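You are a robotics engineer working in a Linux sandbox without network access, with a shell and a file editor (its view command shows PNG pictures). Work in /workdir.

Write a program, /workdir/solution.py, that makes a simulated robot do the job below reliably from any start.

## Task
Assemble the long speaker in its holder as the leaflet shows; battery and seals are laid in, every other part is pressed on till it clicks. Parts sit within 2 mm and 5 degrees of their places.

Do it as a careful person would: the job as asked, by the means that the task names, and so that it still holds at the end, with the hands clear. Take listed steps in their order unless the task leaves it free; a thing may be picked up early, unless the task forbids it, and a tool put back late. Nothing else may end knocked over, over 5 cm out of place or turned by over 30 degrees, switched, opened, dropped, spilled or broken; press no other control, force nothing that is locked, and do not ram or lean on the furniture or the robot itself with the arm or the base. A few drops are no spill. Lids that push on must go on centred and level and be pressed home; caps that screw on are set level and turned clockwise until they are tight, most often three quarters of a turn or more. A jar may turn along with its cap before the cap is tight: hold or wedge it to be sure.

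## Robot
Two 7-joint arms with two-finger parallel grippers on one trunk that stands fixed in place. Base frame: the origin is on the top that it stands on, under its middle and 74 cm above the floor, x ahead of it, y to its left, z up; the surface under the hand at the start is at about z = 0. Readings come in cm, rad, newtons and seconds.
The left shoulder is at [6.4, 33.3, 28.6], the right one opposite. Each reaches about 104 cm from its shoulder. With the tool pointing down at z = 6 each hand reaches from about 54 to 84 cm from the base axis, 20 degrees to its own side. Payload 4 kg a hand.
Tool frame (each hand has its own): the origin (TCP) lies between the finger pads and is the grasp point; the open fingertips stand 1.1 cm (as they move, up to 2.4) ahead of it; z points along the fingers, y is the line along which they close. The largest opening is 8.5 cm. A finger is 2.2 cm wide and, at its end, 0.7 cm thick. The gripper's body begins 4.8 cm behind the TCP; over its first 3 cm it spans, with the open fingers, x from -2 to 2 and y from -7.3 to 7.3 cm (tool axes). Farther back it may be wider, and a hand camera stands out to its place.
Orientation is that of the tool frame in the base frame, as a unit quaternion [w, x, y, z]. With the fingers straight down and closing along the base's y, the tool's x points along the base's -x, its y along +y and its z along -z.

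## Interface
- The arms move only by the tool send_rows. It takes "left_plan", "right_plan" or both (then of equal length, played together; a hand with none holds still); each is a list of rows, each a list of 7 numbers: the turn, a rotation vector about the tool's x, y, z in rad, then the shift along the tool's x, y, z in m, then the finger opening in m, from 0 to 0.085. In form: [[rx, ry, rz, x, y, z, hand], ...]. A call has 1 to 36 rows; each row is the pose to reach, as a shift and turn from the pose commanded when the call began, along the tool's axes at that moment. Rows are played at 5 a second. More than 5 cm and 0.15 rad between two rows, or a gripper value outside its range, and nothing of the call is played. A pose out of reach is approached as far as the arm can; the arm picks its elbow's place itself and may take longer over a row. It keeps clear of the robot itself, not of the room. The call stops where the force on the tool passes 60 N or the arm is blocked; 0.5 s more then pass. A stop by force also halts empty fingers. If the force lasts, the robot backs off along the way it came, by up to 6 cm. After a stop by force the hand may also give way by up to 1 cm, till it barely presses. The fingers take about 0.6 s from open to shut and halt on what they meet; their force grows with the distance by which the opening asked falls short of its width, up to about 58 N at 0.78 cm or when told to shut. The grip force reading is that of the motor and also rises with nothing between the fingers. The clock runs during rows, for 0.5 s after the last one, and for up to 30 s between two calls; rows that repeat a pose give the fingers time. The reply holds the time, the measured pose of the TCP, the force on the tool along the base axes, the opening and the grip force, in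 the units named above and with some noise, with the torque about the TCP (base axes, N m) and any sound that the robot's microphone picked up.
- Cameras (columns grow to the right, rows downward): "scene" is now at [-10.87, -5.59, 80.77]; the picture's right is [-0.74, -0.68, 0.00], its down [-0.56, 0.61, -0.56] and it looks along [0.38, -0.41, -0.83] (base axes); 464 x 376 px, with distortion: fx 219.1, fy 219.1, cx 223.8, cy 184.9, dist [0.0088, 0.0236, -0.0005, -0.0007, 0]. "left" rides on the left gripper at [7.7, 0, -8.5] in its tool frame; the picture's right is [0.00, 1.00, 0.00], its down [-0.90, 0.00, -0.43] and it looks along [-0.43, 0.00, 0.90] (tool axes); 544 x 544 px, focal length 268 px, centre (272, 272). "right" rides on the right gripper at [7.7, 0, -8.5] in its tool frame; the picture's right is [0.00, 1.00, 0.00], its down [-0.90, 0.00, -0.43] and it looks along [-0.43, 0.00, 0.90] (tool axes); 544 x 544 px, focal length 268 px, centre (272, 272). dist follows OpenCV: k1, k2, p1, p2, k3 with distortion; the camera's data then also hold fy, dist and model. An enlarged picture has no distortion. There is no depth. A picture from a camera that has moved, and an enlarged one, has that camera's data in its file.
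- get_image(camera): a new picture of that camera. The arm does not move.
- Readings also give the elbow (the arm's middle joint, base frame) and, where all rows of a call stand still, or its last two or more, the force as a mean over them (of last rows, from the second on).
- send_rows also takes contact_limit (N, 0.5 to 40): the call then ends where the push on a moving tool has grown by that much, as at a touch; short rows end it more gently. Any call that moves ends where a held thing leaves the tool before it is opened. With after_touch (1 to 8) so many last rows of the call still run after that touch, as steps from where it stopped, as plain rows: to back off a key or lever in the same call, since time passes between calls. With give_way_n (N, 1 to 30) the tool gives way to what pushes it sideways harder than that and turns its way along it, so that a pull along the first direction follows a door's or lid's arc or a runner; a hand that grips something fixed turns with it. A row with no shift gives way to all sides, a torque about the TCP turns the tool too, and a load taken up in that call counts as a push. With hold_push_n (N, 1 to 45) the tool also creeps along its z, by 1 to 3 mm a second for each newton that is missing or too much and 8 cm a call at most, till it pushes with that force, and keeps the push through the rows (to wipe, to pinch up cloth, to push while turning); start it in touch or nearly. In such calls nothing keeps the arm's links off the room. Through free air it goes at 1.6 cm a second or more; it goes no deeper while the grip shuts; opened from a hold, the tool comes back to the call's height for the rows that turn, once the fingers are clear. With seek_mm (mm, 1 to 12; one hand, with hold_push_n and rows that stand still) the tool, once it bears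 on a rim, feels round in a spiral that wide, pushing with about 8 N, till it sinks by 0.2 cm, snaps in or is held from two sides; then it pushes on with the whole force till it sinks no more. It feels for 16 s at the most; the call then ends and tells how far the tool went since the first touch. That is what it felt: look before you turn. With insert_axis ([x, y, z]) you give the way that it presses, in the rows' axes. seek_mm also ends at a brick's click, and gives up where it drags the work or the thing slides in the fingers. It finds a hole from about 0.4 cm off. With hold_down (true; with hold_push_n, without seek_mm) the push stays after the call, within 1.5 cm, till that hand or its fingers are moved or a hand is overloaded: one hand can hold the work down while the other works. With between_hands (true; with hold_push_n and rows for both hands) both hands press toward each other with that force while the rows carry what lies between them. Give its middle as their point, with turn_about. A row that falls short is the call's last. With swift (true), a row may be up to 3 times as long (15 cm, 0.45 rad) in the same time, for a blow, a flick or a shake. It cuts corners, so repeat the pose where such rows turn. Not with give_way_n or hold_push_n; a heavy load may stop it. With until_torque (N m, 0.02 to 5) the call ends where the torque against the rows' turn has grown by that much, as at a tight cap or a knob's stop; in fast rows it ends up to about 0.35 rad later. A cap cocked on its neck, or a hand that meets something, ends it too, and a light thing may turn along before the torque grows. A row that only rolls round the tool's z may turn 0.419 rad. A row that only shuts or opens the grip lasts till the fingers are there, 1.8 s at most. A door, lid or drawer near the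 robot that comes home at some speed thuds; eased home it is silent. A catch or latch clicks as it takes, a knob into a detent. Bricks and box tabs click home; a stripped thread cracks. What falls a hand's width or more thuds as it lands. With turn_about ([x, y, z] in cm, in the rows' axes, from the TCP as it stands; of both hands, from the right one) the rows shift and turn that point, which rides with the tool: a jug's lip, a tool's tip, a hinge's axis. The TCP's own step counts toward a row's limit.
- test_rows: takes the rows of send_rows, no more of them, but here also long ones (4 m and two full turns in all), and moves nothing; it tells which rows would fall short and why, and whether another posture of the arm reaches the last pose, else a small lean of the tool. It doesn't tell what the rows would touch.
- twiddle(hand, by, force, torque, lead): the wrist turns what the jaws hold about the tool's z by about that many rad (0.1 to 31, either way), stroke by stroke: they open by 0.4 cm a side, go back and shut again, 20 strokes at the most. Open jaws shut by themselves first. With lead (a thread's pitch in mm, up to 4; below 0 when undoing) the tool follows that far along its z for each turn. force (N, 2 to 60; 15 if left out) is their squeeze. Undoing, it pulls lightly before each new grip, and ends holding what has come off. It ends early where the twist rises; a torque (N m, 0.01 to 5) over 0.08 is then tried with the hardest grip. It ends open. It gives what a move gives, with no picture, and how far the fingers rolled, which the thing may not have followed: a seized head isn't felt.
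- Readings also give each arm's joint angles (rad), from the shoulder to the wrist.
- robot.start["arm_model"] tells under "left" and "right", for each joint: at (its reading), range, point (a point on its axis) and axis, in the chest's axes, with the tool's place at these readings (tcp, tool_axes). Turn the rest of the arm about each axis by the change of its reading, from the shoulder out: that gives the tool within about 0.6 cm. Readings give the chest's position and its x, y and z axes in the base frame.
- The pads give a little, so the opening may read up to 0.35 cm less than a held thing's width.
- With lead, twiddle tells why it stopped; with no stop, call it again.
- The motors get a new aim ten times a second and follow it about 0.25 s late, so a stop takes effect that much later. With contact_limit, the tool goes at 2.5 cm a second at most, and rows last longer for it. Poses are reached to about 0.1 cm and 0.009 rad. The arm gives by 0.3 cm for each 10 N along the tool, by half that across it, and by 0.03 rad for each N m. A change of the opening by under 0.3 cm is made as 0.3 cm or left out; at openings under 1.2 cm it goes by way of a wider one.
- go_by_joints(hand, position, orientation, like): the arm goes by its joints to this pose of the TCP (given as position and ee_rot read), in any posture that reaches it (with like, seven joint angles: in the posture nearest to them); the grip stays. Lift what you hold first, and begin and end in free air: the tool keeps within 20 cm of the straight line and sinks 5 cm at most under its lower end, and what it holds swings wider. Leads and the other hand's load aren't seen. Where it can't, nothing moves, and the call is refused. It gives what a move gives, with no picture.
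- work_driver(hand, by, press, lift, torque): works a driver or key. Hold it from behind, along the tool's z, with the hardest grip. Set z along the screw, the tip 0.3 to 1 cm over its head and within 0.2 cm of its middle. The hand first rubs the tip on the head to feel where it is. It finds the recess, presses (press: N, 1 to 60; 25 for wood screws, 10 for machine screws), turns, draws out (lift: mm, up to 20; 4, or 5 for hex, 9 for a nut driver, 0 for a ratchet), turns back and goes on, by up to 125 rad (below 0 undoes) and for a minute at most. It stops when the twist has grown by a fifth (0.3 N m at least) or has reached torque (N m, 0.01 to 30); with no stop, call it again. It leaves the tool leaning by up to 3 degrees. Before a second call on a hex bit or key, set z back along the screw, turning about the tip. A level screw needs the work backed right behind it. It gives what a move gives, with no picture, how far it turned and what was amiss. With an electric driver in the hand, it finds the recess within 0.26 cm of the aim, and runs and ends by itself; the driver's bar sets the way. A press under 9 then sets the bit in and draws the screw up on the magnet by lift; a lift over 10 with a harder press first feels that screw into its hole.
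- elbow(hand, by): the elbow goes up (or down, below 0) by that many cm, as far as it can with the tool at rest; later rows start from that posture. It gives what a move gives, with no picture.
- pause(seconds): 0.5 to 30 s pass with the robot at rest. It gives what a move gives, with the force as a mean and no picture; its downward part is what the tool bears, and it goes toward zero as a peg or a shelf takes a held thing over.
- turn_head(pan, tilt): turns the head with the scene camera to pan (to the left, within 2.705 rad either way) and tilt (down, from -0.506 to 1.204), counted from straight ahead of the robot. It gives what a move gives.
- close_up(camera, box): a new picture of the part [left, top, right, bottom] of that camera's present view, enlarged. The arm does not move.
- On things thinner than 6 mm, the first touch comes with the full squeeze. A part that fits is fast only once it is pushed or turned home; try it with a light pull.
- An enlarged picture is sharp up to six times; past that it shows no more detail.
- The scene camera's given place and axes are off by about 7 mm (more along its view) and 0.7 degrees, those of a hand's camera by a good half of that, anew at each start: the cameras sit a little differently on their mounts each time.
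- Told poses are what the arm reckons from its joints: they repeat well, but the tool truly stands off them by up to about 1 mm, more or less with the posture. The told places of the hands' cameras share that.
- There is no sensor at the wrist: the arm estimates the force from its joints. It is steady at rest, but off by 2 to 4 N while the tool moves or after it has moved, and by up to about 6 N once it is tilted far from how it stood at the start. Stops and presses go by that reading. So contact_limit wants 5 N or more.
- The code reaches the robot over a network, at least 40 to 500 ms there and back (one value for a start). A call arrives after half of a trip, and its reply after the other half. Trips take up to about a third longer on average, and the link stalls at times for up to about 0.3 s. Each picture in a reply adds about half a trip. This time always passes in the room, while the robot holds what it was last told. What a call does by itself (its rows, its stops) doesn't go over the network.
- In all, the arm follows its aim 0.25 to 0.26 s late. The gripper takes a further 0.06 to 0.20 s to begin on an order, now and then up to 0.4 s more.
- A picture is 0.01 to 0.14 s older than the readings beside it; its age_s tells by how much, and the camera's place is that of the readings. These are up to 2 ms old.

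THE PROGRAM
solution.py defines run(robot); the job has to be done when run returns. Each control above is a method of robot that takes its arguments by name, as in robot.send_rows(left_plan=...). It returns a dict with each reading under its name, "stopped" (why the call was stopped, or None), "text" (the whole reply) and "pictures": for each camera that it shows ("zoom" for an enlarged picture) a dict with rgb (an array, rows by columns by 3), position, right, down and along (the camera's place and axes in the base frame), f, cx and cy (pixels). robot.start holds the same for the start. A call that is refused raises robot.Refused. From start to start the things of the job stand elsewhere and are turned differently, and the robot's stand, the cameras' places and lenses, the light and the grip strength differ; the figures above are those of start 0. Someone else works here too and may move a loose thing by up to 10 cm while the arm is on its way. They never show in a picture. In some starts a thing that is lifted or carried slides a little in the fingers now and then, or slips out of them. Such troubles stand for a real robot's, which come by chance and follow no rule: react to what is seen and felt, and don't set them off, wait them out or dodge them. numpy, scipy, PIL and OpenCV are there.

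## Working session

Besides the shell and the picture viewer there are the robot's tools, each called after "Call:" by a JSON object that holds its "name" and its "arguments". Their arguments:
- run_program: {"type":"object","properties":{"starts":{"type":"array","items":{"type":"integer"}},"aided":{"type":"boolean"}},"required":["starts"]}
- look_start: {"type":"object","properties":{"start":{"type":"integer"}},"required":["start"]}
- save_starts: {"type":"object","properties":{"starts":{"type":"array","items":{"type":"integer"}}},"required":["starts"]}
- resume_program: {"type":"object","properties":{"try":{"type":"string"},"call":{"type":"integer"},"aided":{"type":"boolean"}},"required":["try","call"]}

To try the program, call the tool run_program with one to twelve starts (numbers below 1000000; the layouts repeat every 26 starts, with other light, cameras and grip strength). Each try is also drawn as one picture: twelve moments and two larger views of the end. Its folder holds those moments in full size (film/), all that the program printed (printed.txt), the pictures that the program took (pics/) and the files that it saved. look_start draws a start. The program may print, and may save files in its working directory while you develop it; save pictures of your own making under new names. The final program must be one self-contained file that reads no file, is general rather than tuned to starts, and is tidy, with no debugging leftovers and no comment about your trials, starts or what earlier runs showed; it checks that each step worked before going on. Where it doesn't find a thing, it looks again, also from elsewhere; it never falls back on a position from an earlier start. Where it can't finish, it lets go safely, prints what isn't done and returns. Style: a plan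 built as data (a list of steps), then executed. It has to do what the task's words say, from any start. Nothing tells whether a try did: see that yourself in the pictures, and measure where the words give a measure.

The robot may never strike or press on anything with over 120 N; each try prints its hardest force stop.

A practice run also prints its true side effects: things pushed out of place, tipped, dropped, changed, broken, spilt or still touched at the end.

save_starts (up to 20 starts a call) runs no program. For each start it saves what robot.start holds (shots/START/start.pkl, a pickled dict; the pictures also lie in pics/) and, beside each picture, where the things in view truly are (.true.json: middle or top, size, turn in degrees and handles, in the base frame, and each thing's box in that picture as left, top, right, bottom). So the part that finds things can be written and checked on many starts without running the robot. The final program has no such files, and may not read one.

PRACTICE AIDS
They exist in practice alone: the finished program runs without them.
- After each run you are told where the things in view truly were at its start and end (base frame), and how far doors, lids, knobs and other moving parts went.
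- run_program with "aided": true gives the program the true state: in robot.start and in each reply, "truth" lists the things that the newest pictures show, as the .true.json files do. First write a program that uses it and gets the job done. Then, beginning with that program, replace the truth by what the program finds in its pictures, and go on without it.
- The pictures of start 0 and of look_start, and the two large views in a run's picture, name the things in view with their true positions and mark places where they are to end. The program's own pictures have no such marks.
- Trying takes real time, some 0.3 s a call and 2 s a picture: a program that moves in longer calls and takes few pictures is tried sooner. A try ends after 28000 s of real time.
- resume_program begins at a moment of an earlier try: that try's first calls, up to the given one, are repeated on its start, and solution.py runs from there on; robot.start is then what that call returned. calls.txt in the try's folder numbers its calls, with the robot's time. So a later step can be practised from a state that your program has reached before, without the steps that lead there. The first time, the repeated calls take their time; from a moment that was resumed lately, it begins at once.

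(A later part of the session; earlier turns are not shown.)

```bash
cd /workdir && ls runs/037_start31 | head -150 | tr '\n' ' '; echo; cat runs/037_start31/printed.txt; grep -nE "PERFORM|TROUBLE|TAKE|RING|LAY|RECOVER" runs/037_start31/log.txt | cut -c1-160
```

```text
001_calibrate_fingers.jpg 001_calibrate_fingers.pkl 002_calibrate_fingers.jpg 002_calibrate_fingers.pkl 003_round.jpg 003_round.pkl 004_confirm_workplace_holder.jpg 004_confirm_workplace_holder.pkl 005_confirm_workplace_leaflet.jpg 005_confirm_workplace_leaflet.pkl 006_confirm_part_grille.jpg 006_confirm_part_grille.pkl 007_confirm_part_baffle.jpg 007_confirm_part_baffle.pkl 008_confirm_part_baffle.jpg 008_confirm_part_baffle.pkl 009_confirm_part_board.jpg 009_confirm_part_board.pkl 010_confirm_part_board.jpg 010_confirm_part_board.pkl 011_confirm_part_battery.jpg 011_confirm_part_battery.pkl 012_confirm_part_seal.jpg 012_confirm_part_seal.pkl 013_confirm_part_seal.jpg 013_confirm_part_seal.pkl 014_confirm_part_driver.jpg 014_confirm_part_driver.pkl 015_confirm_part_driver.jpg 015_confirm_part_driver.pkl 016_confirm_part_bass_disc.jpg 016_confirm_part_bass_disc.pkl 017_confirm_part_module.jpg 017_confirm_part_module.pkl 018_confirm_part_button.jpg 018_confirm_part_button.pkl 019_confirm_part_knob.jpg 019_confirm_part_knob.pkl 020_confirm_part_clip.jpg 020_confirm_part_clip.pkl 021_round.jpg 021_round.pkl 022_round.jpg 022_round.pkl 023_confirm_part_clip.jpg 023_confirm_part_clip.pkl 024_take_battery.jpg 024_take_battery.pkl 025_sight_held_battery.jpg 025_sight_held_battery.pkl 026_sight_held_battery.jpg 026_sight_held_battery.pkl 027_sight_shell_shell.jpg 027_sight_shell_shell.pkl 028_sight_shell_shell.jpg 028_sight_shell_shell.pkl 029_check_seated_battery.jpg 029_check_seated_battery.pkl 030_take_clip.jpg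 030_take_clip.pkl 031_sight_held_clip.jpg 031_sight_held_clip.pkl 032_take_clip.jpg 032_take_clip.pkl 033_sight_held_clip.jpg 033_sight_held_clip.pkl 034_sight_held_clip.jpg 034_sight_held_clip.pkl 035_sight_shell_shell.jpg 035_sight_shell_shell.pkl 036_take_board.jpg 036_take_board.pkl 037_sight_held_board.jpg 037_sight_held_board.pkl 038_sight_held_board.jpg 038_sight_held_board.pkl 039_sight_shell_shell.jpg 039_sight_shell_shell.pkl 040_calibrate_fingers.jpg 040_calibrate_fingers.pkl 041_calibrate_fingers.jpg 041_calibrate_fingers.pkl 042_take_module.jpg 042_take_module.pkl 043_sight_held_module.jpg 043_sight_held_module.pkl 044_sight_held_module.jpg 044_sight_held_module.pkl 045_sight_shell_shell.jpg 045_sight_shell_shell.pkl 046_take_baffle.jpg 046_take_baffle.pkl 047_sight_held_baffle.jpg 047_sight_held_baffle.pkl 048_sight_held_baffle.jpg 048_sight_held_baffle.pkl 049_sight_shell_shell.jpg 049_sight_shell_shell.pkl 050_take_seal.jpg 050_take_seal.pkl 051_round.jpg 051_round.pkl 052_take_seal.jpg 052_take_seal.pkl 053_round.jpg 053_round.pkl 054_take_seal.jpg 054_take_seal.pkl 055_round.jpg 055_round.pkl 056_take_stock_seal.jpg 056_take_stock_seal.pkl 057_confirm_part_seal.jpg 057_confirm_part_seal.pkl 058_take_seal.jpg 058_take_seal.pkl 059_round.jpg 059_round.pkl 060_take_seal.jpg 060_take_seal.pkl 061_sight_held_seal.jpg 061_sight_held_seal.pkl 062_sight_held_seal.jpg 062_sight_held_seal.pkl 063_sight_shell_shell.jpg 063_sight_shell_shell.pkl 064_sight_shell_shell.jpg 064_sight_shell_shell.pkl 065_check_seated_seal.jpg 065_check_seated_seal.pkl 066_take_seal.jpg 066_take_seal.pkl 067_round.jpg 067_round.pkl 068_take_seal.jpg 068_take_seal.pkl 069_round.jpg 069_round.pkl 070_take_seal.jpg 070_take_seal.pkl 071_round.jpg 071_round.pkl 072_take_seal.jpg 072_take_seal.pkl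 073_sight_held_seal.jpg 073_sight_held_seal.pkl 074_round.jpg 074_round.pkl 075_take_seal.jpg 075_take_seal.pkl 
first seal: it is not between the fingers
first seal: it is not between the fingers
first seal: it is not between the fingers
first seal: it is not between the fingers
second seal: it is not between the fingers
second seal: it is not between the fingers
second seal: it is not between the fingers
second seal: it has slid in the fingers
second seal: it lies askew
second seal: it is not between the fingers
second seal: it is not between the fingers
Stopped: the second seal could not be put in
Not done: second seal, first driver, second driver, bass disc, button, knob, grille.
real 1324 calls 432
55:[43] PERFORM battery real 133
57:[43] TAKE battery [10.   7.9] right lean 0 flip True grip 0
85:[67] PERFORM battery clip real 185
87:[67] TAKE clip [ 9.8 -0. ] right lean -10 flip False grip 2
98:[76] LAY_DOWN [14.9  5.9]
105:[82] TAKE clip [14.9  5.9] right lean 5 flip False grip 0
139:[112] PERFORM board real 282
141:[112] TAKE board [27.4  2.9] right lean -5 flip False grip 0
174:[141] PERFORM module real 340
176:[141] TAKE module [29.8 -6.1] left lean 0 flip False grip 0
221:[183] PERFORM baffle real 430
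223:[183] TAKE baffle [36.   0.2] left lean 0 flip True grip 0
248:[204] PERFORM first seal real 493
250:[204] TAKE seal [ 17.1 -29.9] left lean 5 flip True grip 0
260:[213] TROUBLE it is not between the fingers
261:[213] RECOVER 
269:[222] TAKE seal [ 17.2 -29.8] left lean -5 flip True grip 0
277:[229] TROUBLE it is not between the fingers
278:[229] RECOVER 
286:[238] TAKE seal [ 17.1 -29.8] left lean -5 flip False grip 0
294:[245] TROUBLE it is not between the fingers
295:[245] RECOVER 
306:[255] TAKE seal [ 18.5 -28.1] left lean 5 flip False grip 0
316:[264] TROUBLE it is not between the fingers
317:[264] RECOVER 
326:[274] TAKE seal [ 18.6 -28.1] left lean 15 flip True grip 0
342:[287] RING_ON [19.79 -5.25  8.23]
352:[296] PERFORM second seal real 896
354:[296] TAKE seal [ 5.8 -7.9] left lean 5 flip True grip 0
364:[305] TROUBLE it is not between the fingers
365:[305] RECOVER 
373:[314] TAKE seal [ 5.9 -7.8] left lean -5 flip True grip 0
381:[321] TROUBLE it is not between the fingers
382:[321] RECOVER 
390:[330] TAKE seal [ 5.8 -7.8] left lean -10 flip False grip 0
398:[337] TROUBLE it is not between the fingers
399:[337] RECOVER 
407:[346] TAKE seal [ 5.9 -8.2] left lean 15 flip True grip 0
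417:[354] TROUBLE it has slid in the fingers
418:[354] RECOVER 
420:[355] LAY_DOWN [  6.9 -10.1]
431:[367] TAKE seal [  6.9 -10.1] left lean 0 flip False grip 0
447:[380] RING_ON [ 18.93 -14.67   8.05]
457:[389] TROUBLE it lies askew
458:[389] RECOVER 
465:[397] TAKE seal [ 18.9 -12.8] left lean 10 flip False grip 0
473:[404] TROUBLE it is not between the fingers
474:[404] RECOVER 
482:[413] TAKE seal [ 18.9 -12.8] right lean 5 flip False grip 0
496:[426] TROUBLE it is not between the fingers
```

```bash
cd /workdir && sed -n '248,352p' runs/037_start31/log.txt | grep -v "seen " | cut -c1-190; cat shots/9/pics/000_right.true.json | head -60
```

```text
[204] PERFORM first seal real 493
[204] INSTALL first seal
[204] TAKE seal [ 17.1 -29.9] left lean 5 flip True grip 0
[205]    l follow swing [ 18.98 -10.23  12.5 ] F [ 1.  1. -1.] w 3.16 g 0.0 t 438.3 j3 -0.85  
[206]    l swing_to swing_to [ 19.66 -11.12  14.36] F [ 1.  0. -1.] w 3.16 g 0.0 t 441.4 j3 -0.02  
[207]    l swing_to swing_to [ 21.72 -20.89  10.36] F [ 2.  0. -1.] w 3.16 g 0.2 t 443.3 j3 -0.02  
[208]    l swing_to swing_to [ 18.93 -30.33  10.08] F [ 1. -0.  1.] w 3.16 g 0.1 t 444.8 j3 -0.04  
[209]    l follow swing [ 18.9  -30.36   7.15] F [1. 1. 1.] w 3.16 g 0.1 t 445.9 j3 -0.04  
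[210] FIND 050_take_seal match 0.76 [-0.013  0.094  0.039  0.001  0.    -0.   ] at [ 17.15 -29.76   0.04] -15
[211]    l follow take [ 19.   -30.22   3.39] F [ 0.  1. -0.] w 1.36 g 0.0 t 449.1 j3 -0.04  
[212]    l follow take [ 19.05 -30.26   2.78] F [ 1.  2. -0.] w 1.36 g 0.0 t 450.5 j3 -0.05  
[213]    l set_opening take [ 19.03 -30.36   2.93] F [0. 1. 2.] w 0.0 g 35.1 t 452.2 j3 -0.04  
[213] TROUBLE it is not between the fingers
[213] RECOVER 
[214]    l set_opening free_hand [ 19.04 -30.35   2.93] F [0. 1. 2.] w 0.0 g 8.2 t 453.8 j3 -0.05  
[215]    l follow free_hand [ 19.04 -30.34   3.95] F [ 1.  0. -1.] w 0.2 g 0.1 t 455.0 j3 -0.05  stopped in row 3 (left hand): the held thing left the tool
[216]    l follow swing [ 19.07 -30.31   9.91] F [1. 2. 0.] w 8.53 g 0.1 t 459.0 j3 -0.05  
[217]    l swing_to swing_to [ 25.6  -17.24  20.07] F [ 2. -1.  0.] w 8.53 g 0.0 t 464.3 j3 0.01  
[218]    l follow swing [ 25.54 -17.34  20.01] F [ 2. -0.  0.] w 8.53 g 0.0 t 465.4 j3 0.01  
[222] ROUND 051_round left [ 26. -17.  20.]
[222] INSTALL first seal
[222] TAKE seal [ 17.2 -29.8] left lean -5 flip True grip 0
[223]    l follow swing [ 25.52 -17.35  20.03] F [ 2. -0.  0.] w 3.21 g 0.1 t 495.7 j3 0.01  
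[224]    l swing_to swing_to [ 18.01 -28.06  10.15] F [1. 2. 1.] w 3.21 g 0.0 t 497.5 j3 -0.00  
[225]    l follow swing [ 18.1  -28.12   7.23] F [1. 1. 1.] w 3.21 g 0.0 t 498.9 j3 -0.01  
[226] FIND 052_take_seal match 0.75 [-0.064  0.057  0.052  0.001  0.001  0.   ] at [ 17.07 -29.78   0.05] 60
[227]    l follow take [ 18.04 -28.16   3.38] F [ 0. -1.  0.] w 1.4 g 0.0 t 502.2 j3 -0.01  
[228]    l follow take [ 18.03 -28.16   2.65] F [0. 1. 0.] w 1.4 g 0.1 t 503.5 j3 -0.01  
[229]    l set_opening take [ 18.07 -28.23   2.94] F [ 2. -0.  4.] w 0.0 g 34.4 t 504.9 j3 -0.01  
[229] TROUBLE it is not between the fingers
[229] RECOVER 
[230]    l set_opening free_hand [ 18.06 -28.21   2.94] F [ 2. -1.  3.] w 0.0 g 8.3 t 506.1 j3 -0.01  
[231]    l follow free_hand [ 18.   -28.2    3.74] F [ 1.  1. -0.] w 0.2 g 0.0 t 507.1 j3 -0.01  stopped in row 3 (left hand): the held thing left the tool
[232]    l follow swing [ 18.05 -28.2   11.33] F [ 1.  2. -0.] w 8.53 g 0.2 t 511.4 j3 -0.01  
[233]    l swing_to swing_to [ 25.51 -17.25  20.08] F [ 0.  2. -1.] w 8.53 g 0.1 t 513.3 j3 0.00  
[234]    l follow swing [ 25.53 -17.3   20.01] F [ 0.  1. -1.] w 8.53 g 0.1 t 514.4 j3 0.00  
[238] ROUND 053_round left [ 26. -17.  20.]
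[238] INSTALL first seal
[238] TAKE seal [ 17.1 -29.8] left lean -5 flip False grip 0
[239]    l follow swing [ 25.61 -17.32  20.01] F [ 0.  1. -1.] w 3.21 g 0.0 t 545.3 j3 0.00  
[240]    l swing_to swing_to [ 18.44 -31.07  11.69] F [ 1.  1. -0.] w 3.21 g 0.0 t 549.3 j3 0.03  
[241]    l follow swing [ 18.36 -31.05   7.21] F [0. 1. 1.] w 3.21 g 0.1 t 550.7 j3 0.03  
[242] FIND 054_take_seal match 0.76 [-0.003  0.034  0.062 -0.002  0.     0.   ] at [ 17.09 -29.76   0.06] -45
[243]    l follow take [ 18.4  -31.09   3.42] F [ 1. -0.  0.] w 1.4 g 0.0 t 553.9 j3 0.03  
[244]    l follow take [ 18.4  -31.08   2.68] F [1. 0. 0.] w 1.4 g 0.0 t 555.2 j3 0.03  
[245]    l set_opening take [ 18.41 -31.17   2.94] F [1. 0. 4.] w 0.0 g 35.1 t 556.7 j3 0.03  
[245] TROUBLE it is not between the fingers
[245] RECOVER 
[246]    l set_opening free_hand [ 18.41 -31.19   2.93] F [0. 1. 4.] w 0.0 g 8.1 t 557.9 j3 0.03  
[247]    l follow free_hand [ 18.44 -31.07   3.92] F [-1. -0.  0.] w 0.2 g 0.2 t 559.1 j3 0.04  stopped in row 3 (left hand): the held thing left the tool
[248]    l follow swing [ 18.43 -31.02  12.9 ] F [ 0.  0. -0.] w 8.53 g 0.0 t 562.9 j3 0.04  
[249]    l swing_to swing_to [ 25.65 -17.31  20.09] F [-0. -0. -0.] w 8.53 g 0.1 t 566.9 j3 -0.01  
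[250]    l follow swing [ 25.56 -17.29  19.97] F [-0. -0. -1.] w 8.53 g 0.1 t 568.0 j3 -0.01  
[254] ROUND 055_round left [ 26. -17.  20.]
[254] FIND 056_take_stock_seal match 0.16 [-0.276  1.128 -0.006 -0.    -0.     0.   ] at [ 17.7  -28.77  -0.01] -45
[255] FIND 057_confirm_part_seal match 0.70 [ 0.027  0.014  0.038 -0.002  0.002  0.   ] at [ 18.5  -28.13   0.05] 0
[255] INSTALL first seal
[255] TAKE seal [ 18.5 -28.1] left lean 5 flip False grip 0
[256]    l follow swing [ 25.51 -17.28  19.97] F [-0. -0. -1.] w 3.16 g 0.1 t 599.6 j3 -0.01  
[257]    l swing_to swing_to [ 25.21 -16.06  21.45] F [ 2.  1. -0.] w 3.16 g 0.0 t 601.7 j3 -0.02  
[258]    l swing_to swing_to [ 23.51 -19.74  13.87] F [1. 0. 0.] w 3.16 g 0.1 t 608.9 j3 0.00  
[259]    l swing_to swing_to [ 19.43 -26.52  11.73] F [ 0. -0. -0.] w 3.16 g 0.0 t 612.2 j3 -0.01  
[260]    l follow swing [ 19.4  -26.48   7.16] F [-0. -0.  1.] w 3.16 g 0.1 t 613.6 j3 -0.03  
[261] FIND 058_take_seal match 0.76 [ 0.067 -0.093  0.044 -0.001  0.001 -0.   ] at [ 18.61 -28.12   0.04] 60
[262]    l follow take [ 19.51 -26.47   3.41] F [ 1.  1. -1.] w 1.36 g 0.1 t 616.8 j3 -0.01  
[263]    l follow take [ 19.51 -26.51   2.68] F [1. 1. 1.] w 1.36 g 0.1 t 618.2 j3 -0.01  
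[264]    l set_opening take [ 19.53 -26.57   2.89] F [1. 0. 4.] w 0.0 g 35.2 t 619.8 j3 -0.01  
[264] TROUBLE it is not between the fingers
[264] RECOVER 
[265]    l set_opening free_hand [ 19.53 -26.56   2.89] F [0. 0. 4.] w 0.0 g 7.9 t 621.0 j3 -0.01  
[266]    l follow free_hand [ 19.56 -26.52   3.86] F [ 0.  0. -0.] w 0.2 g 0.1 t 622.1 j3 -0.01  stopped in row 3 (left hand): the held thing left the tool
[267]    l follow swing [ 19.56 -26.52  12.86] F [1. 1. 0.] w 8.53 g 0.0 t 626.0 j3 -0.04  
[268]    l swing_to swing_to [ 24.69 -25.88  15.99] F [0. 1. 0.] w 8.53 g 0.1 t 627.7 j3 -0.01  
[269]    l swing_to swing_to [ 25.57 -17.24  20.01] F [ 0.  1. -1.] w 8.53 g 0.1 t 637.6 j3 0.01  
[270]    l follow swing [ 25.54 -17.34  20.02] F [1. 1. 0.] w 8.53 g 0.0 t 638.8 j3 0.00  
[274] ROUND 059_round left [ 26. -17.  20.]
[274] INSTALL first seal
[274] TAKE seal [ 18.6 -28.1] left lean 15 flip True grip 0
[275]    l follow swing [ 25.51 -17.36  20.08] F [ 2.  1. -0.] w 3.12 g 0.0 t 668.6 j3 0.01  
[276]    l swing_to swing_to [ 20.41 -28.24  11.81] F [0. 1. 0.] w 3.12 g 0.0 t 673.5 j3 -0.04  
[277]    l follow swing [ 20.55 -28.22   7.26] F [1. 0. 2.] w 3.12 g 0.2 t 674.8 j3 -0.04  
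[278] FIND 060_take_seal match 0.74 [-0.071  0.013  0.044  0.001 -0.     0.   ] at [ 18.54 -28.11   0.04] 0
[279]    l follow take [ 20.45 -28.28   3.56] F [0. 0. 2.] w 1.32 g 0.1 t 678.1 j3 -0.05  
[280]    l follow take [ 20.43 -28.28   2.78] F [0. 0. 1.] w 1.32 g 0.1 t 679.4 j3 -0.05  
[281]    l set_opening take [ 20.43 -28.27   2.79] F [0. 0. 1.] w 0.24 g 39.2 t 680.9 j3 -0.05  
[282] FIT  sight_held match 0.75 [-0.12   0.012  0.021 -0.     0.01   0.036]
[282] FIND 061_sight_held_seal match 0.76 [-0.111  0.003  0.059 -0.     0.002  0.016] at [ 18.43 -28.1    0.06] 1
[283]    l follow take [ 20.4  -28.22   4.3 ] F [0. 1. 1.] w 0.24 g 38.7 t 682.8 j3 -0.05  
[284]    l follow glide [ 19.84 -12.9   10.31] F [ 0.  1. -0.] w 0.24 g 38.9 t 688.5 j3 -0.42  
[285]    l follow glide [19.71 -5.26 10.28] F [-0.  0.  1.] w 0.24 g 39.1 t 691.4 j3 -0.57  
[286] FIT  sight_held match 0.79 [ 0.038 -0.012 -0.017 -0.015 -0.002 -0.003]
[286] FIND 062_sight_held_seal match 0.79 [ 0.04  -0.016 -0.01  -0.017 -0.     0.001] at [18.94 -3.48  7.48] -60
[287] FIND 063_sight_shell_shell match 0.64 [-0.034  0.074  0.024  0.    -0.001 -0.005] at [ 19.01 -10.02   0.02] -90
[287] RING_ON [19.79 -5.25  8.23]
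[288]    l follow ring_on [19.78 -5.29 10.25] F [-1.  1.  1.] w 0.24 g 39.2 t 695.2 j3 -0.56  
[289]    l follow ring_on [19.79 -5.22  8.61] F [1. 0. 1.] w 0.24 g 38.9 t 697.1 j3 -0.54  
[290]    l follow ring_on [19.77 -5.23  8.26] F [-1.  1.  2.] w 0.24 g 38.9 t 699.2 j3 -0.54  stopped in row 6 (left hand): TOUCH
[291]    l ring_on ring_on [19.85 -5.23  8.35] F [1. 1. 1.] w 0.24 g 39.1 t 704.3 j3 -0.54  
[292]    l set_opening let_go [19.85 -5.23  8.34] F [1. 1. 0.] w 1.4 g 0.1 t 705.9 j3 -0.54  
[293]    l follow let_go [19.84 -5.23 12.4 ] F [1. 1. 0.] w 1.4 g 0.0 t 708.5 j3 -0.58  
[294]    l set_opening check_seated [19.85 -5.24 12.4 ] F [1. 1. 0.] w 8.53 g 0.2 t 710.2 j3 -0.58  
[295] FIND 064_sight_shell_shell match 0.64 [-0.023  0.085  0.017 -0.    -0.001 -0.006] at [ 19.02 -10.03   0.02] -90
[296] FIND 065_check_seated_seal match 0.73 [ 0.01   0.046  0.091  0.004  0.    -0.   ] at [19.1  -3.44  5.33] -90
[296] PERFORM second seal real 896
{"time_s": 0.0, "things": [{"name": "battery pack", "centre": [26.8, -32.6, 0.8], "size": [6.4, 2.2, 1.6], "yaw": -43.0, "tilt": 0, "foot_top_z": [0.0, 1.6], "box": [530, 326, 544, 346]}, {"name": "orange seal", "centre": [37.0, -78.1, 0.2], "size": [4.4, 4.4, 0.4], "yaw": -42.0, "tilt": 0, "foot_top_z": [0.0, 0.4], "box": [273, 361, 296, 380]}, {"name": "orange seal", "centre": [12.5, -53.9, 0.2], "size": [4.4, 4.4, 0.4], "yaw": -170.0, "tilt": 0, "foot_top_z": [0.0, 0.4], "box": [436, 234, 468, 263]}, {"name": "white battery clip", "centre": [19.9, -30.4, 0.7], "size": [1.4, 2.9, 1.3], "yaw": 134.0, "tilt": 0, "foot_top_z": [0.0, 1.3]}, {"name": "circuit board", "centre": [15.9, -45.7, 2.2], "size": [8.2, 4.4, 4.4], "yaw": 175.0, "tilt": 0, "foot_top_z": [0.0, 4.4], "box": [473, 242, 542, 293]}, {"name": "red wireless module",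 "centre": [49.6, -54.0, 0.5], "size": [2.4, 1.4, 1.0], "yaw": 14.0, "tilt": 0, "foot_top_z": [0.0, 1.0]}, {"name": "black baffle", "centre": [41.6, -32.4, 0.9], "size": [19.0, 5.6, 1.7], "yaw": -103.0, "tilt": 0, "foot_top_z": [0.0, 1.7], "box": [469, 371, 544, 409]}, {"name": "bar driver", "centre": [38.4, -66.8, 1.3], "size": [4.4, 4.4, 2.6], "yaw": 64.0, "tilt": 0, "foot_top_z": [0.0, 2.7], "box": [334, 371, 359, 394]}, {"name": "bar driver", "centre": [22.7, -68.1, 1.3], "size": [4.4, 4.4, 2.6], "yaw": -176.0, "tilt": 0, "foot_top_z": [0.0, 2.7], "box": [336, 299, 365, 325]}, {"name": "silver bass disc", "centre": [9.8, -67.4, 0.8], "size": [3.6, 3.6, 1.6], "yaw": 119.0, "tilt": 0, "foot_top_z": [0.0, 1.6], "box": [352, 218, 378, 243]}, {"name": "ribbed volume knob", "centre": [39.2, -91.4, 0.8], "size": [2.0, 2.0, 1.5], "yaw": 32.0, "tilt": 0, "foot_top_z": [0.0, 1.5], "box": [208, 374, 220, 387]}, {"name": "orange power button", "centre": [40.5, -85.9, 0.6], "size": [1.4, 1.4, 1.1], "yaw": 20.0, "tilt": 0, "foot_top_z": [0.0, 1.1], "box": [240, 380, 248, 390]}, {"name": "long grille", "centre": [47.3, -66.6, 0.8], "size": [15.2, 5.6, 1.6], "yaw": 103.0, "tilt": 0, "foot_top_z": [0.0, 1.6], "box": [301, 393, 380, 429]}, {"name": "header card", "centre": [36.5, -18.8, 7.4], "size": [20.0, 0.3, 13.5], "yaw": -180.0, "tilt": 0, "foot_top_z": [0.6, 14.1]}, {"name": "short divider", "centre": [43.6, -9.2, 2.1], "size": [11.5, 0.3, 3.0], "yaw": -180.0, "tilt": 0, "foot_top_z": [0.6, 3.6]}, {"name": "price card", "centre": [30.0, -12.4, 2.4], "size": [9.0, 0.3, 3.6], "yaw": -180.0, "tilt": 0, "foot_top_z": [0.6, 4.2]}]}
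```

```bash
cd /workdir && cat dev/mont.py; python dev/mont.py 3 520 0 runs/037_start31/0{60_take_seal,61_sight_held_seal,62_sight_held_seal,65_check_seated_seal,73_sight_held_seal,75_take_seal}.jpg; ls runs/037_start31/*.jpg | tail -12
```

```text
import sys
from PIL import Image
def mont(files,cols,out='/tmp/m.png',size=None,rot=0):
    ims=[Image.open(f).convert('RGB').rotate(rot) for f in files]
    if size: ims=[i.resize((size,int(size*i.size[1]/i.size[0])),Image.LANCZOS) for i in ims]
    w=max(i.size[0] for i in ims);h=max(i.size[1] for i in ims)
    W=Image.new('RGB',(w*cols,h*((len(ims)+cols-1)//cols)))
    for k,i in enumerate(ims): W.paste(i,(w*(k%cols),h*(k//cols)))
    W.save(out)
if __name__=='__main__':
    mont(sys.argv[4:],int(sys.argv[1]),size=int(sys.argv[2]) or None,rot=int(sys.argv[3]))
runs/037_start31/073_sight_held_seal.jpg
runs/037_start31/074_round.jpg
runs/037_start31/075_take_seal.jpg
runs/037_start31/076_sight_held_seal.jpg
runs/037_start31/077_sight_held_seal.jpg
runs/037_start31/078_sight_shell_shell.jpg
runs/037_start31/079_sight_shell_shell.jpg
runs/037_start31/080_check_seated_seal.jpg
runs/037_start31/081_round.jpg
runs/037_start31/082_take_seal.jpg
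runs/037_start31/083_round.jpg
runs/037_start31/084_take_seal.jpg
```

View /tmp/m.png

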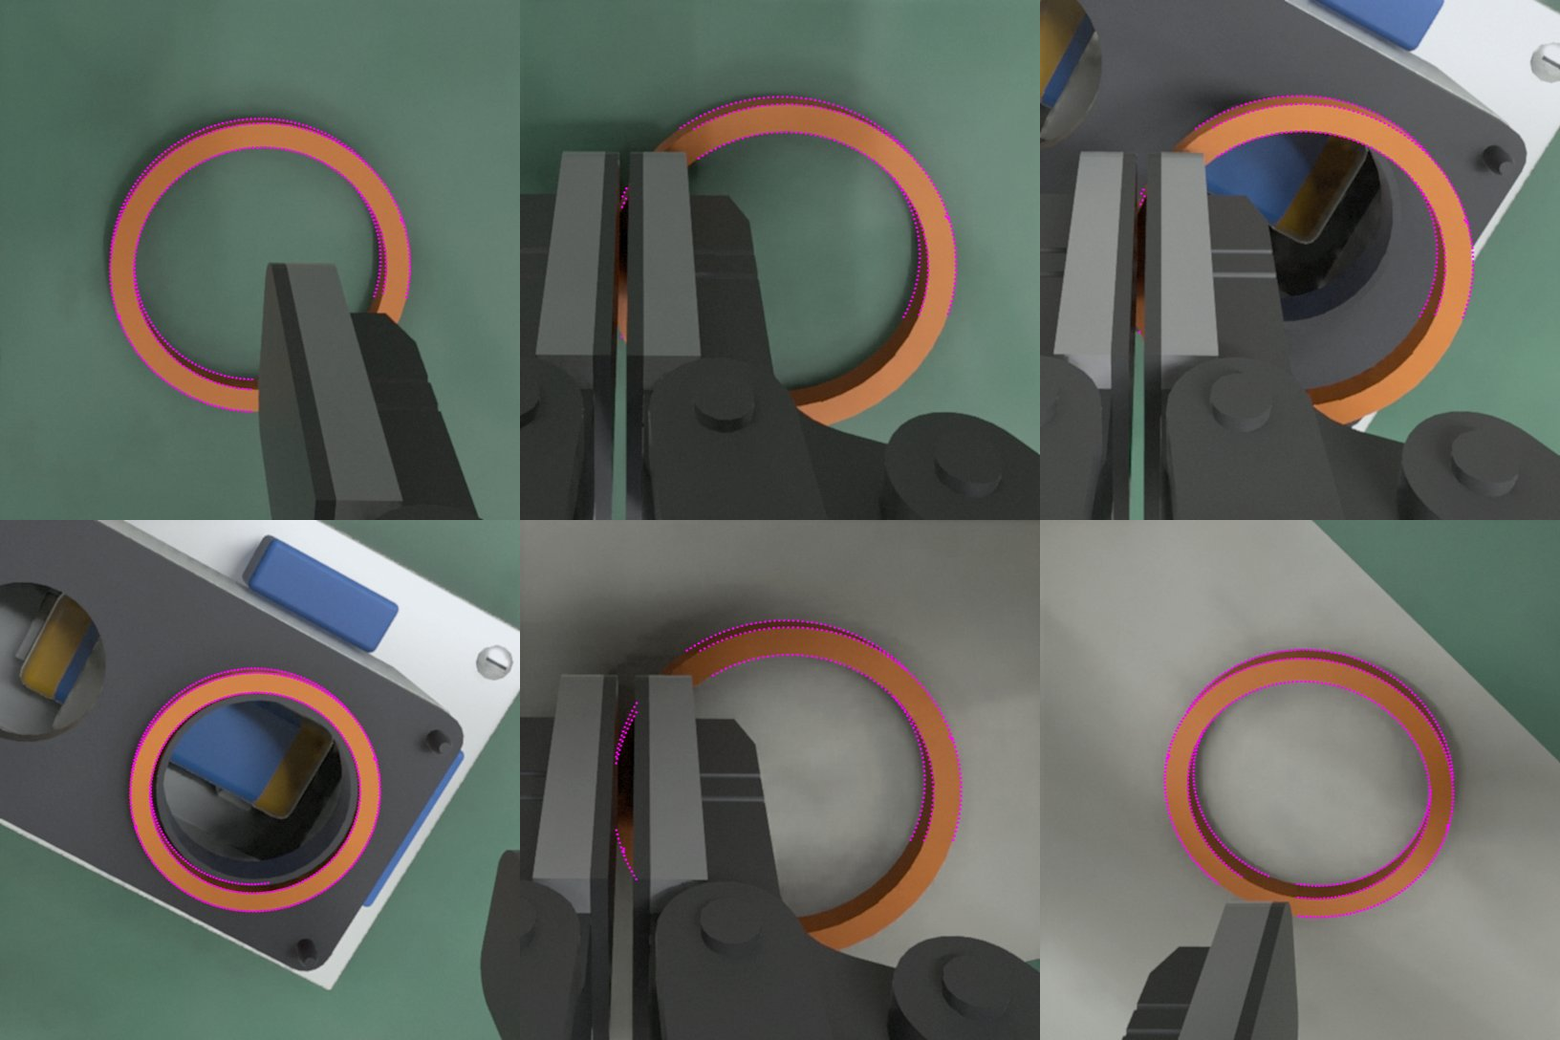

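```bash
cd /workdir && ls runs | tr '\n' ' '; for r in 025 026 027; do echo "== $r"; tail -60 runs/${r}_start9/printed.txt | cut -c1-200; done
```

```text
002_start1 004_start15 005_start15 006_start16 007_start16 008_start12 009_start12 010_start16 011_start16 012_start0 012_start16 013_start21 014_start21 015_start21 016_start21 017_start21 018_start21 019_start21 020_start0 021_start0 022_start0 023_start0 024_start0 025_start9 026_start9 027_start9 028_start9 029_start9 030_start9 031_start9 032_start9 033_start0 033_start16 033_start19 033_start21 033_start24 033_start5 033_start7 033_start8 034_start26 035_start27 035_start28 036_start28 037_start29 037_start30 037_start31 037_start32 == 025
     p [ 0.    0.01 -1.26] [-1.2 -0.3  1.8]  
   pressed [ 0.    0.02 -1.52] [-1.2 -0.3  1.6] 0.0 706.9  
  061_after match 0.31 [ 0.002 -0.073  0.     0.     0.    -0.001] 
  062_seated match 0.20 [ 0.024 -0.026 -0.02   0.001  0.006  0.003] 
  real 705
call 378
== button 0.32 right 0 False
  063_on_table match 0.70 [ 0.028 -0.274  0.011 -0.001  0.    -0.   ] 
  064_gripped match 0.60 [-0.021  0.031 -0.035 -0.004 -0.001  0.   ] w 1.4 F 21.3 t 728.3
  065_in_hand match 0.66 [-0.001  0.022  0.015  0.007  0.    -0.   ] w 1.4 F 22.3 t 738.1
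  066_shell match 0.30 [-0.006 -0.074 -0.012 -0.    -0.    -0.001] 
   touch [ 0.   -0.07  2.15] [-1.1  0.4  1.5] 1.4 742.0  stopped in row 3 (
   hop [-0.    0.01] [-0.02  0.05  2.11] [-2.9 -0.4  7.2] 1.4 743.8  
   hop [0.06 0.01] [0.04 0.08 2.11] [-1.4  0.5  6.8] 1.4 745.6  
   hop [0.06 0.  ] [0.13 0.04 2.1 ] [-1.6  1.3  6.6] 1.4 747.4  
   hop [0.05 0.  ] [-0.01 -0.02  2.03] [-2.1  0.4  4.6] 1.4 749.3  
   hop [0.06 0.  ] [0.02 0.02 2.03] [-1.5  0.1  4.2] 1.4 751.1  
   hop [-0.08 -0.02] [-0.09 -0.05  1.99] [-0.9  0.9  3.2] 1.4 752.9  
   touch [ 0.05 -0.05  1.51] [-0.1  0.8  1.5] 1.4 754.6  stopped in row 5 (
   hop [-0.08 -0.02] [-0.28  0.04  1.36] [-1.2 -0.2  5. ] 1.4 756.4  
   touch [-0.33  0.08  1.09] [-0.5 -0.1  1.3] 1.4 757.9  stopped in row 5 (
   hop [-0.08 -0.02] [ 0.21 -0.14  1.24] [-1.1 -0.3 11. ] 1.4 759.8  
   hop [-0.08 -0.02] [-0.07 -0.02  1.1 ] [-1.4  1.2  9.1] 1.4 761.6  
   hop [-0.09  0.05] [-0.1  -0.01  1.08] [-2.3 -1.2  8. ] 1.4 763.4  
   hop [-0.09  0.06] [-0.05  0.06  1.09] [-1.1 -0.4  6.6] 1.4 765.2  
   hop [-0.07 -0.1 ] [-0.08 -0.09  1.06] [-1.4  1.4  7.7] 1.4 767.0  
   hop [ 0.12 -0.04] [ 0.15 -0.06  1.14] [-0.8  0.1  8.8] 1.4 768.9  
   hop [-0.03  0.13] [-0.04  0.14  1.06] [-1.6  1.1  8.7] 1.4 770.7  
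   hop [-0.12  0.06] [-0.13  0.06  0.99] [-2.1  0.2  4.9] 1.4 772.5  
   hop [ 0.01 -0.14] [ 0.01 -0.15  1.05] [-2.3  1.1  6.6] 1.4 774.3  
   hop [ 0.08 -0.12] [ 0.13 -0.08  1.06] [-2.2  0.9  6.7] 1.4 776.1  
   hop [0.04 0.15] [0.02 0.16 1.01] [-2.5  0.7  7. ] 1.4 778.0  
   hop [0.11 0.11] [0.05 0.15 1.01] [-2.   1.3  4.8] 1.4 779.8  
   hop [0.08 0.01] [ 0.05 -0.05  1.  ] [-1.4  1.5  6.7] 1.4 781.6  
   hop [0.12 0.11] [0.13 0.09 1.01] [-0.4  0.5  5.6] 1.4 783.4  
   hop [ 0.08 -0.14] [ 0.04 -0.14  0.97] [-1.7  0.   3.4] 1.4 785.2  
   hop [-0.17 -0.02] [-0.15  0.02  0.95] [-1.   0.5  3.6] 1.4 787.1  
   hop [-0.15 -0.08] [-0.17 -0.16  0.93] [-1.1 -1.   3.5] 1.4 788.9  
   touch [-0.16 -0.15  0.94] [-0.1 -0.5  1.5] 1.4 790.1  stopped in row 3 (
   hop [-0.15 -0.07] [-0.03  0.02  0.94] [-1.  -0.9  9. ] 1.4 791.9  
   hop [-0.15 -0.07] [-0.18  0.01  0.93] [-2.3  0.9  9. ] 1.4 793.7  
   hop [-0.15 -0.07] [-0.17 -0.02  0.93] [-2.1  1.   8.4] 1.4 795.5  
   hop [-0.11  0.13] [-0.13  0.09  0.92] [-2.6 -0.5  7.8] 1.4 797.3  
   hop [0.08 0.02] [0.08 0.02 0.97] [-3.   1.3  8.5] 1.4 799.2  
   hop [-0.06 -0.16] [-0.06 -0.15  0.92] [-1.6  1.4  8. ] 1.4 801.0  
Traceback (most recent call last):
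  File "solution.py", line 1107, in run
    try: f(robot)
         ~^^^^^^^
  File "solution.py", line 1161, in run
    gap=job.lower(h,step,goal); clicks=h.clicks
  File "solution.py", line 1060, in lower
    hop = self.base[:3, :2] @ search.next_after(missed @ self.base[:3, :2])
                              ~~~~~~~~~~~~~~~~~^^^^^^^^^^^^^^^^^^^^^^^^^^^^
  File "solution.py", line 884, in next_after
    raise Trouble("it does not go in")
<run_path>.Trouble: it does not go in

left [13.243 59.024 38.563] aim [13.277 58.945 38.531] [ 1.25  -0.105  0.042  1.705  0.007  1.546 -0.01 ] [1.1 0.5 0.4] 3.92 
right [ 27.327 -57.754   8.877] aim [ 27.259 -57.784   8.59 ] [-1.386  0.532  0.712  2.182 -0.606  0.637 -0.243] [-1.6  1.4  8. ] 1.4 
== 026
call 151
== baffle 0.0 right 0 False
  001_on_table match 0.12 [-0.123 -0.039  0.005 -0.     0.     0.009] 
it is not where it was
  002_on_table match 0.61 [-0.239  0.075  0.036  0.     0.002 -0.001] 
  003_gripped match 0.62 [ 0.049  0.02   0.04  -0.     0.001  0.001] w 5.62 F 25.6 t 323.0
  004_in_hand match 0.66 [-0.006 -0.004  0.001 -0.001  0.002 -0.001] w 5.62 F 25.0 t 327.8
  005_shell match 0.61 [-0.135  0.077  0.005  0.     0.    -0.001] 
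   touch [0.06 0.02 0.17] [-0.2  0.3  1.7] 5.62 334.6  stopped in row 17 
     p [ 0.02 -0.02 -0.01] [-0.9  0.7  8.9]  
     p [ 0.03 -0.05 -0.03] [-1.4  0.5 16.9]  
   in grip [0.02 0.06 0.22] [-0.1  0.4  0.2] 5.62 337.7  
   up [0.02 0.04 4.27] [-0.4  0.5  0.1] 6.44 341.3  
   tips [ 0.   -0.03  0.22] [-0.8  0.8  1.5] 3.85 348.4  stopped in row 10 
     p [ 0.04 -0.02 -0.02] [-1.3  0.8 11.1]  
     p [ 0.09  0.01 -0.1 ] [-2.8  1.8 23. ] snap 
   pressed [0.05 0.02 0.17] [-0.2 -0.2  0. ] 3.82 352.0  stopped in row 2 (
  006_after match 0.44 [-0.055  0.089  0.013 -0.     0.001  0.001] 
  007_seated match 0.67 [-0.127  0.003  0.046  0.003  0.003  0.   ] 
  real 59
call 185
== first seal 0.58 right 0 False
  008_on_table match 0.80 [ 0.077  0.081  0.053 -0.002 -0.001  0.   ] 
  009_gripped match 0.39 [-0.001 -0.013 -0.008 -0.     0.    -0.   ] w 4.07 F 0.8 t 374.2
  010_in_hand match 0.14 [-0.005 -0.013  0.001 -0.007  0.    -0.   ] w 4.03 F 0.0 t 381.9
Traceback (most recent call last):
  File "solution.py", line 1111, in run
    try: f(robot)
         ~^^^^^^^
  File "solution.py", line 1169, in run
    goal,held=job.aim_at_seat(h,step,hold,part,held); shell=job.shell
              ~~~~~~~~~~~~~~~^^^^^^^^^^^^^^^^^^^^^^^
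  File "solution.py", line 1029, in aim_at_seat
    raise Trouble("it is not in the hand")
<run_path>.Trouble: it is not in the hand

left [13.233 59.004 38.573] aim [13.28 58.93 38.53] [ 1.248 -0.105  0.044  1.705  0.009  1.546 -0.01 ] [0.9 0.2 0.3] 3.92 1.47 times; it has an f, cx and cy of its own
right [ 29.04  -43.395   9.768] aim [ 28.979 -43.443   9.717] [-0.251  0.272 -0.206  2.429  0.115  0.436 -0.552] [-0.9  0.8  0.3] 4.03 
== 027
4.07 1.2
a0 [ 37.099 -78.119   3.76 ] [ 0.  -0.1 -0.5] 4.03 0.0  
3.82 1.4
a1 [ 37.155 -78.13    3.695] [-0.2 -0.1 -0.2] 3.71 0.0  
3.31 7.0
a2 [ 37.051 -78.043   3.577] [-0.5  0.3 -1.7] 3.17 0.1  
b0 [ 38.566 -79.507   2.443] [-0.8 -0.1  0.4] 0.61 50.3  
b1 [ 38.608 -79.406   4.035] [-0.2 -0.2 -0.5] 0.61 50.2  
b2 [ 38.592 -79.442   7.556] [-1.5 -1.   0.1] 0.61 50.3  
```

```bash
cd /workdir && for r in 034_start26 035_start27 035_start28 036_start28 037_start29 037_start30 037_start32; do echo "== $r"; grep -E "PERFORM|TROUBLE" runs/$r/log.txt | cut -c1-110 | tr '\n' ';'; echo; done; grep -n -B6 -m1 TROUBLE runs/035_start27/log.txt runs/035_start28/log.txt runs/037_start29/log.txt runs/037_start32/log.txt | cut -d/ -f2- | cut -c1-200
```

```text
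== 034_start26
[32] PERFORM battery real 72;[54] PERFORM battery clip real 117;[73] TROUBLE it has slid in the fingers;
== 035_start27
[68] PERFORM battery real 171;[90] PERFORM battery clip real 208;[111] TROUBLE it is not between the fingers;[161] TROUBLE it is not to be found;[211] TROUBLE it is not to be found;[259] TROUBLE it is not to be found;[307] TROUBLE it is not to be found;[357] TROUBLE it is not to be found;[405] TROUBLE it is not to be found;
== 035_start28
[82] PERFORM battery real 193;[98] TROUBLE it is not between the fingers;[191] PERFORM battery clip real 469;
== 036_start28

== 037_start29
[49] PERFORM battery real 157;[73] PERFORM battery clip real 217;[115] TROUBLE it is not between the fingers;[167] TROUBLE it is not to be found;
== 037_start30
[40] PERFORM battery real 109;[63] PERFORM battery clip real 153;[96] PERFORM board real 215;[126] PERFORM module real 271;[144] TROUBLE it is not between the fingers;[173] TROUBLE the right hand did not arrive: stopped in row 18 (right hand): the arm was blocked (upper arm on;[218] PERFORM baffle real 467;[243] PERFORM first seal real 517;[250] TROUBLE it is not between the fingers;[267] TROUBLE it is not between the fingers;[285] TROUBLE it has slid in the fingers;[307] TROUBLE it has slid in the fingers;[345] TROUBLE it lies askew;[375] TROUBLE it lies askew;[397] TROUBLE it is not between the fingers;
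== 037_start32
[27] PERFORM battery real 98;[51] PERFORM battery clip real 143;[66] TROUBLE it is not between the fingers;[80] TROUBLE it is no longer where it was;[129] TROUBLE it is not to be found;
035_start27/log.txt-156-[108]    l set_opening take [ 19.35 -31.92   3.57] F [-0. -2.  4.] w 1.4 g 17.5 t 203.4 j3 0.00  
035_start27/log.txt-157-[109] FIT  sight_held match 0.41 [ 0.024  0.    -0.004 -0.002  0.003  0.011]
035_start27/log.txt-158-[109] FIND 074_sight_held_clip match 0.59 [ 0.045 -0.11  -0.107 -0.035  0.027  0.036] at [ 19.13 -31.94  -0.11] -72
035_start27/log.txt-159-[110]    l follow take [ 19.33 -31.83   5.05] F [ 0. -0. -1.] w 1.4 g 18.2 t 205.3 j3 0.00  
035_start27/log.txt-160-[110] LAY_DOWN [ 29.1 -23.9]
035_start27/log.txt-161-[111]    l follow glide [ 20.97 -30.45   6.43] F [-0.  0. -1.] w 0.96 g 1.1 t 207.3 j3 -0.06  stopped in row 6 (left hand): the held thing left the tool
035_start27/log.txt:162:[111] TROUBLE it is not between the fingers
--
035_start28/log.txt-141-[94]    l follow take [ 19.46 -26.82   3.34] F [0. 0. 1.] w 2.93 g 0.0 t 200.8 j3 -1.02  
035_start28/log.txt-142-[95]    l set_opening take [ 19.46 -26.82   3.35] F [0. 0. 1.] w 2.2 g 18.7 t 202.0 j3 -1.02  
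035_start28/log.txt-143-[96] FIT  sight_held match 0.59 [ 0.034  0.013 -0.017 -0.001 -0.003  0.004]
035_start28/log.txt-144-[96] FIND 079_sight_held_battery match 0.66 [-0.123 -0.001 -0.178  0.     0.016  0.001] at [ 18.19 -24.39  -0.18] -62
035_start28/log.txt-145-[97]    l follow take [ 19.45 -26.83   4.91] F [ 1. -0.  0.] w 2.2 g 17.8 t 203.8 j3 -1.05  
035_start28/log.txt-146-[98]    l follow glide [ 22.76 -30.8    9.35] F [1. 1. 2.] w 1.81 g 0.0 t 205.7 j3 -1.09  stopped in row 6 (left hand): the held thing left the tool
035_start28/log.txt:147:[98] TROUBLE it is not between the fingers
--
037_start29/log.txt-133-[111]    r follow take [ 25.11 -20.14   3.47] F [ 0. -1.  3.] w 2.09 g 0.0 t 235.6 j3 0.05  
037_start29/log.txt-134-[112]    r set_opening take [ 25.11 -20.16   3.51] F [ 0. -1.  5.] w 1.4 g 19.4 t 236.9 j3 0.04  
037_start29/log.txt-135-[113] FIT  sight_held match 0.69 [-0.005 -0.013 -0.    -0.001  0.008  0.016]
037_start29/log.txt-136-[113] FIND 036_sight_held_clip match 0.77 [-0.018 -0.029 -0.011  0.033  0.019  0.012] at [ 24.99 -20.14  -0.01] -89
037_start29/log.txt-137-[114]    r follow take [ 25.07 -20.16   5.01] F [-1. -0.  1.] w 1.4 g 19.1 t 238.6 j3 0.04  
037_start29/log.txt-138-[115]    r follow glide [ 26.53 -26.22  11.05] F [-2. -0.  1.] w 0.84 g 0.1 t 241.6 j3 -0.01  stopped in row 12 (right hand): the held thing left the tool
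037_start29/log.txt:139:[115] TROUBLE it is not between the fingers
--
037_start32/log.txt-88-[63] FIT  sight_held match 0.71 [ 0.015 -0.03  -0.031  0.042 -0.019  0.012]
037_start32/log.txt-89-[63] FIND 029_sight_held_clip match 0.71 [ 0.017 -0.049 -0.06   0.039 -0.019  0.013] at [18.97 -6.61  5.93] -89
037_start32/log.txt-90-[64] FIND 030_sight_shell_shell match 0.75 [-0.005 -0.059 -0.114  0.001  0.001 -0.001] at [ 19.01 -10.12  -0.11] -90
037_start32/log.txt-91-[64] LOWER [19.   -6.58  5.35]
037_start32/log.txt-92-[65]    r follow lower [19.01 -6.58  9.5 ] F [-0.  1.  0.] w 1.41 g 19.1 t 139.3 j3 -0.90  
037_start32/log.txt-93-[66]    r follow lower [18.99 -6.58  9.26] F [-0.  1. -0.] w 0.84 g 0.2 t 140.1 j3 -0.89  stopped in row 1 (right hand): the held thing left the tool
037_start32/log.txt:94:[66] TROUBLE it is not between the fingersgrep: runs/036_start28/log.txt: No such file or directory
```

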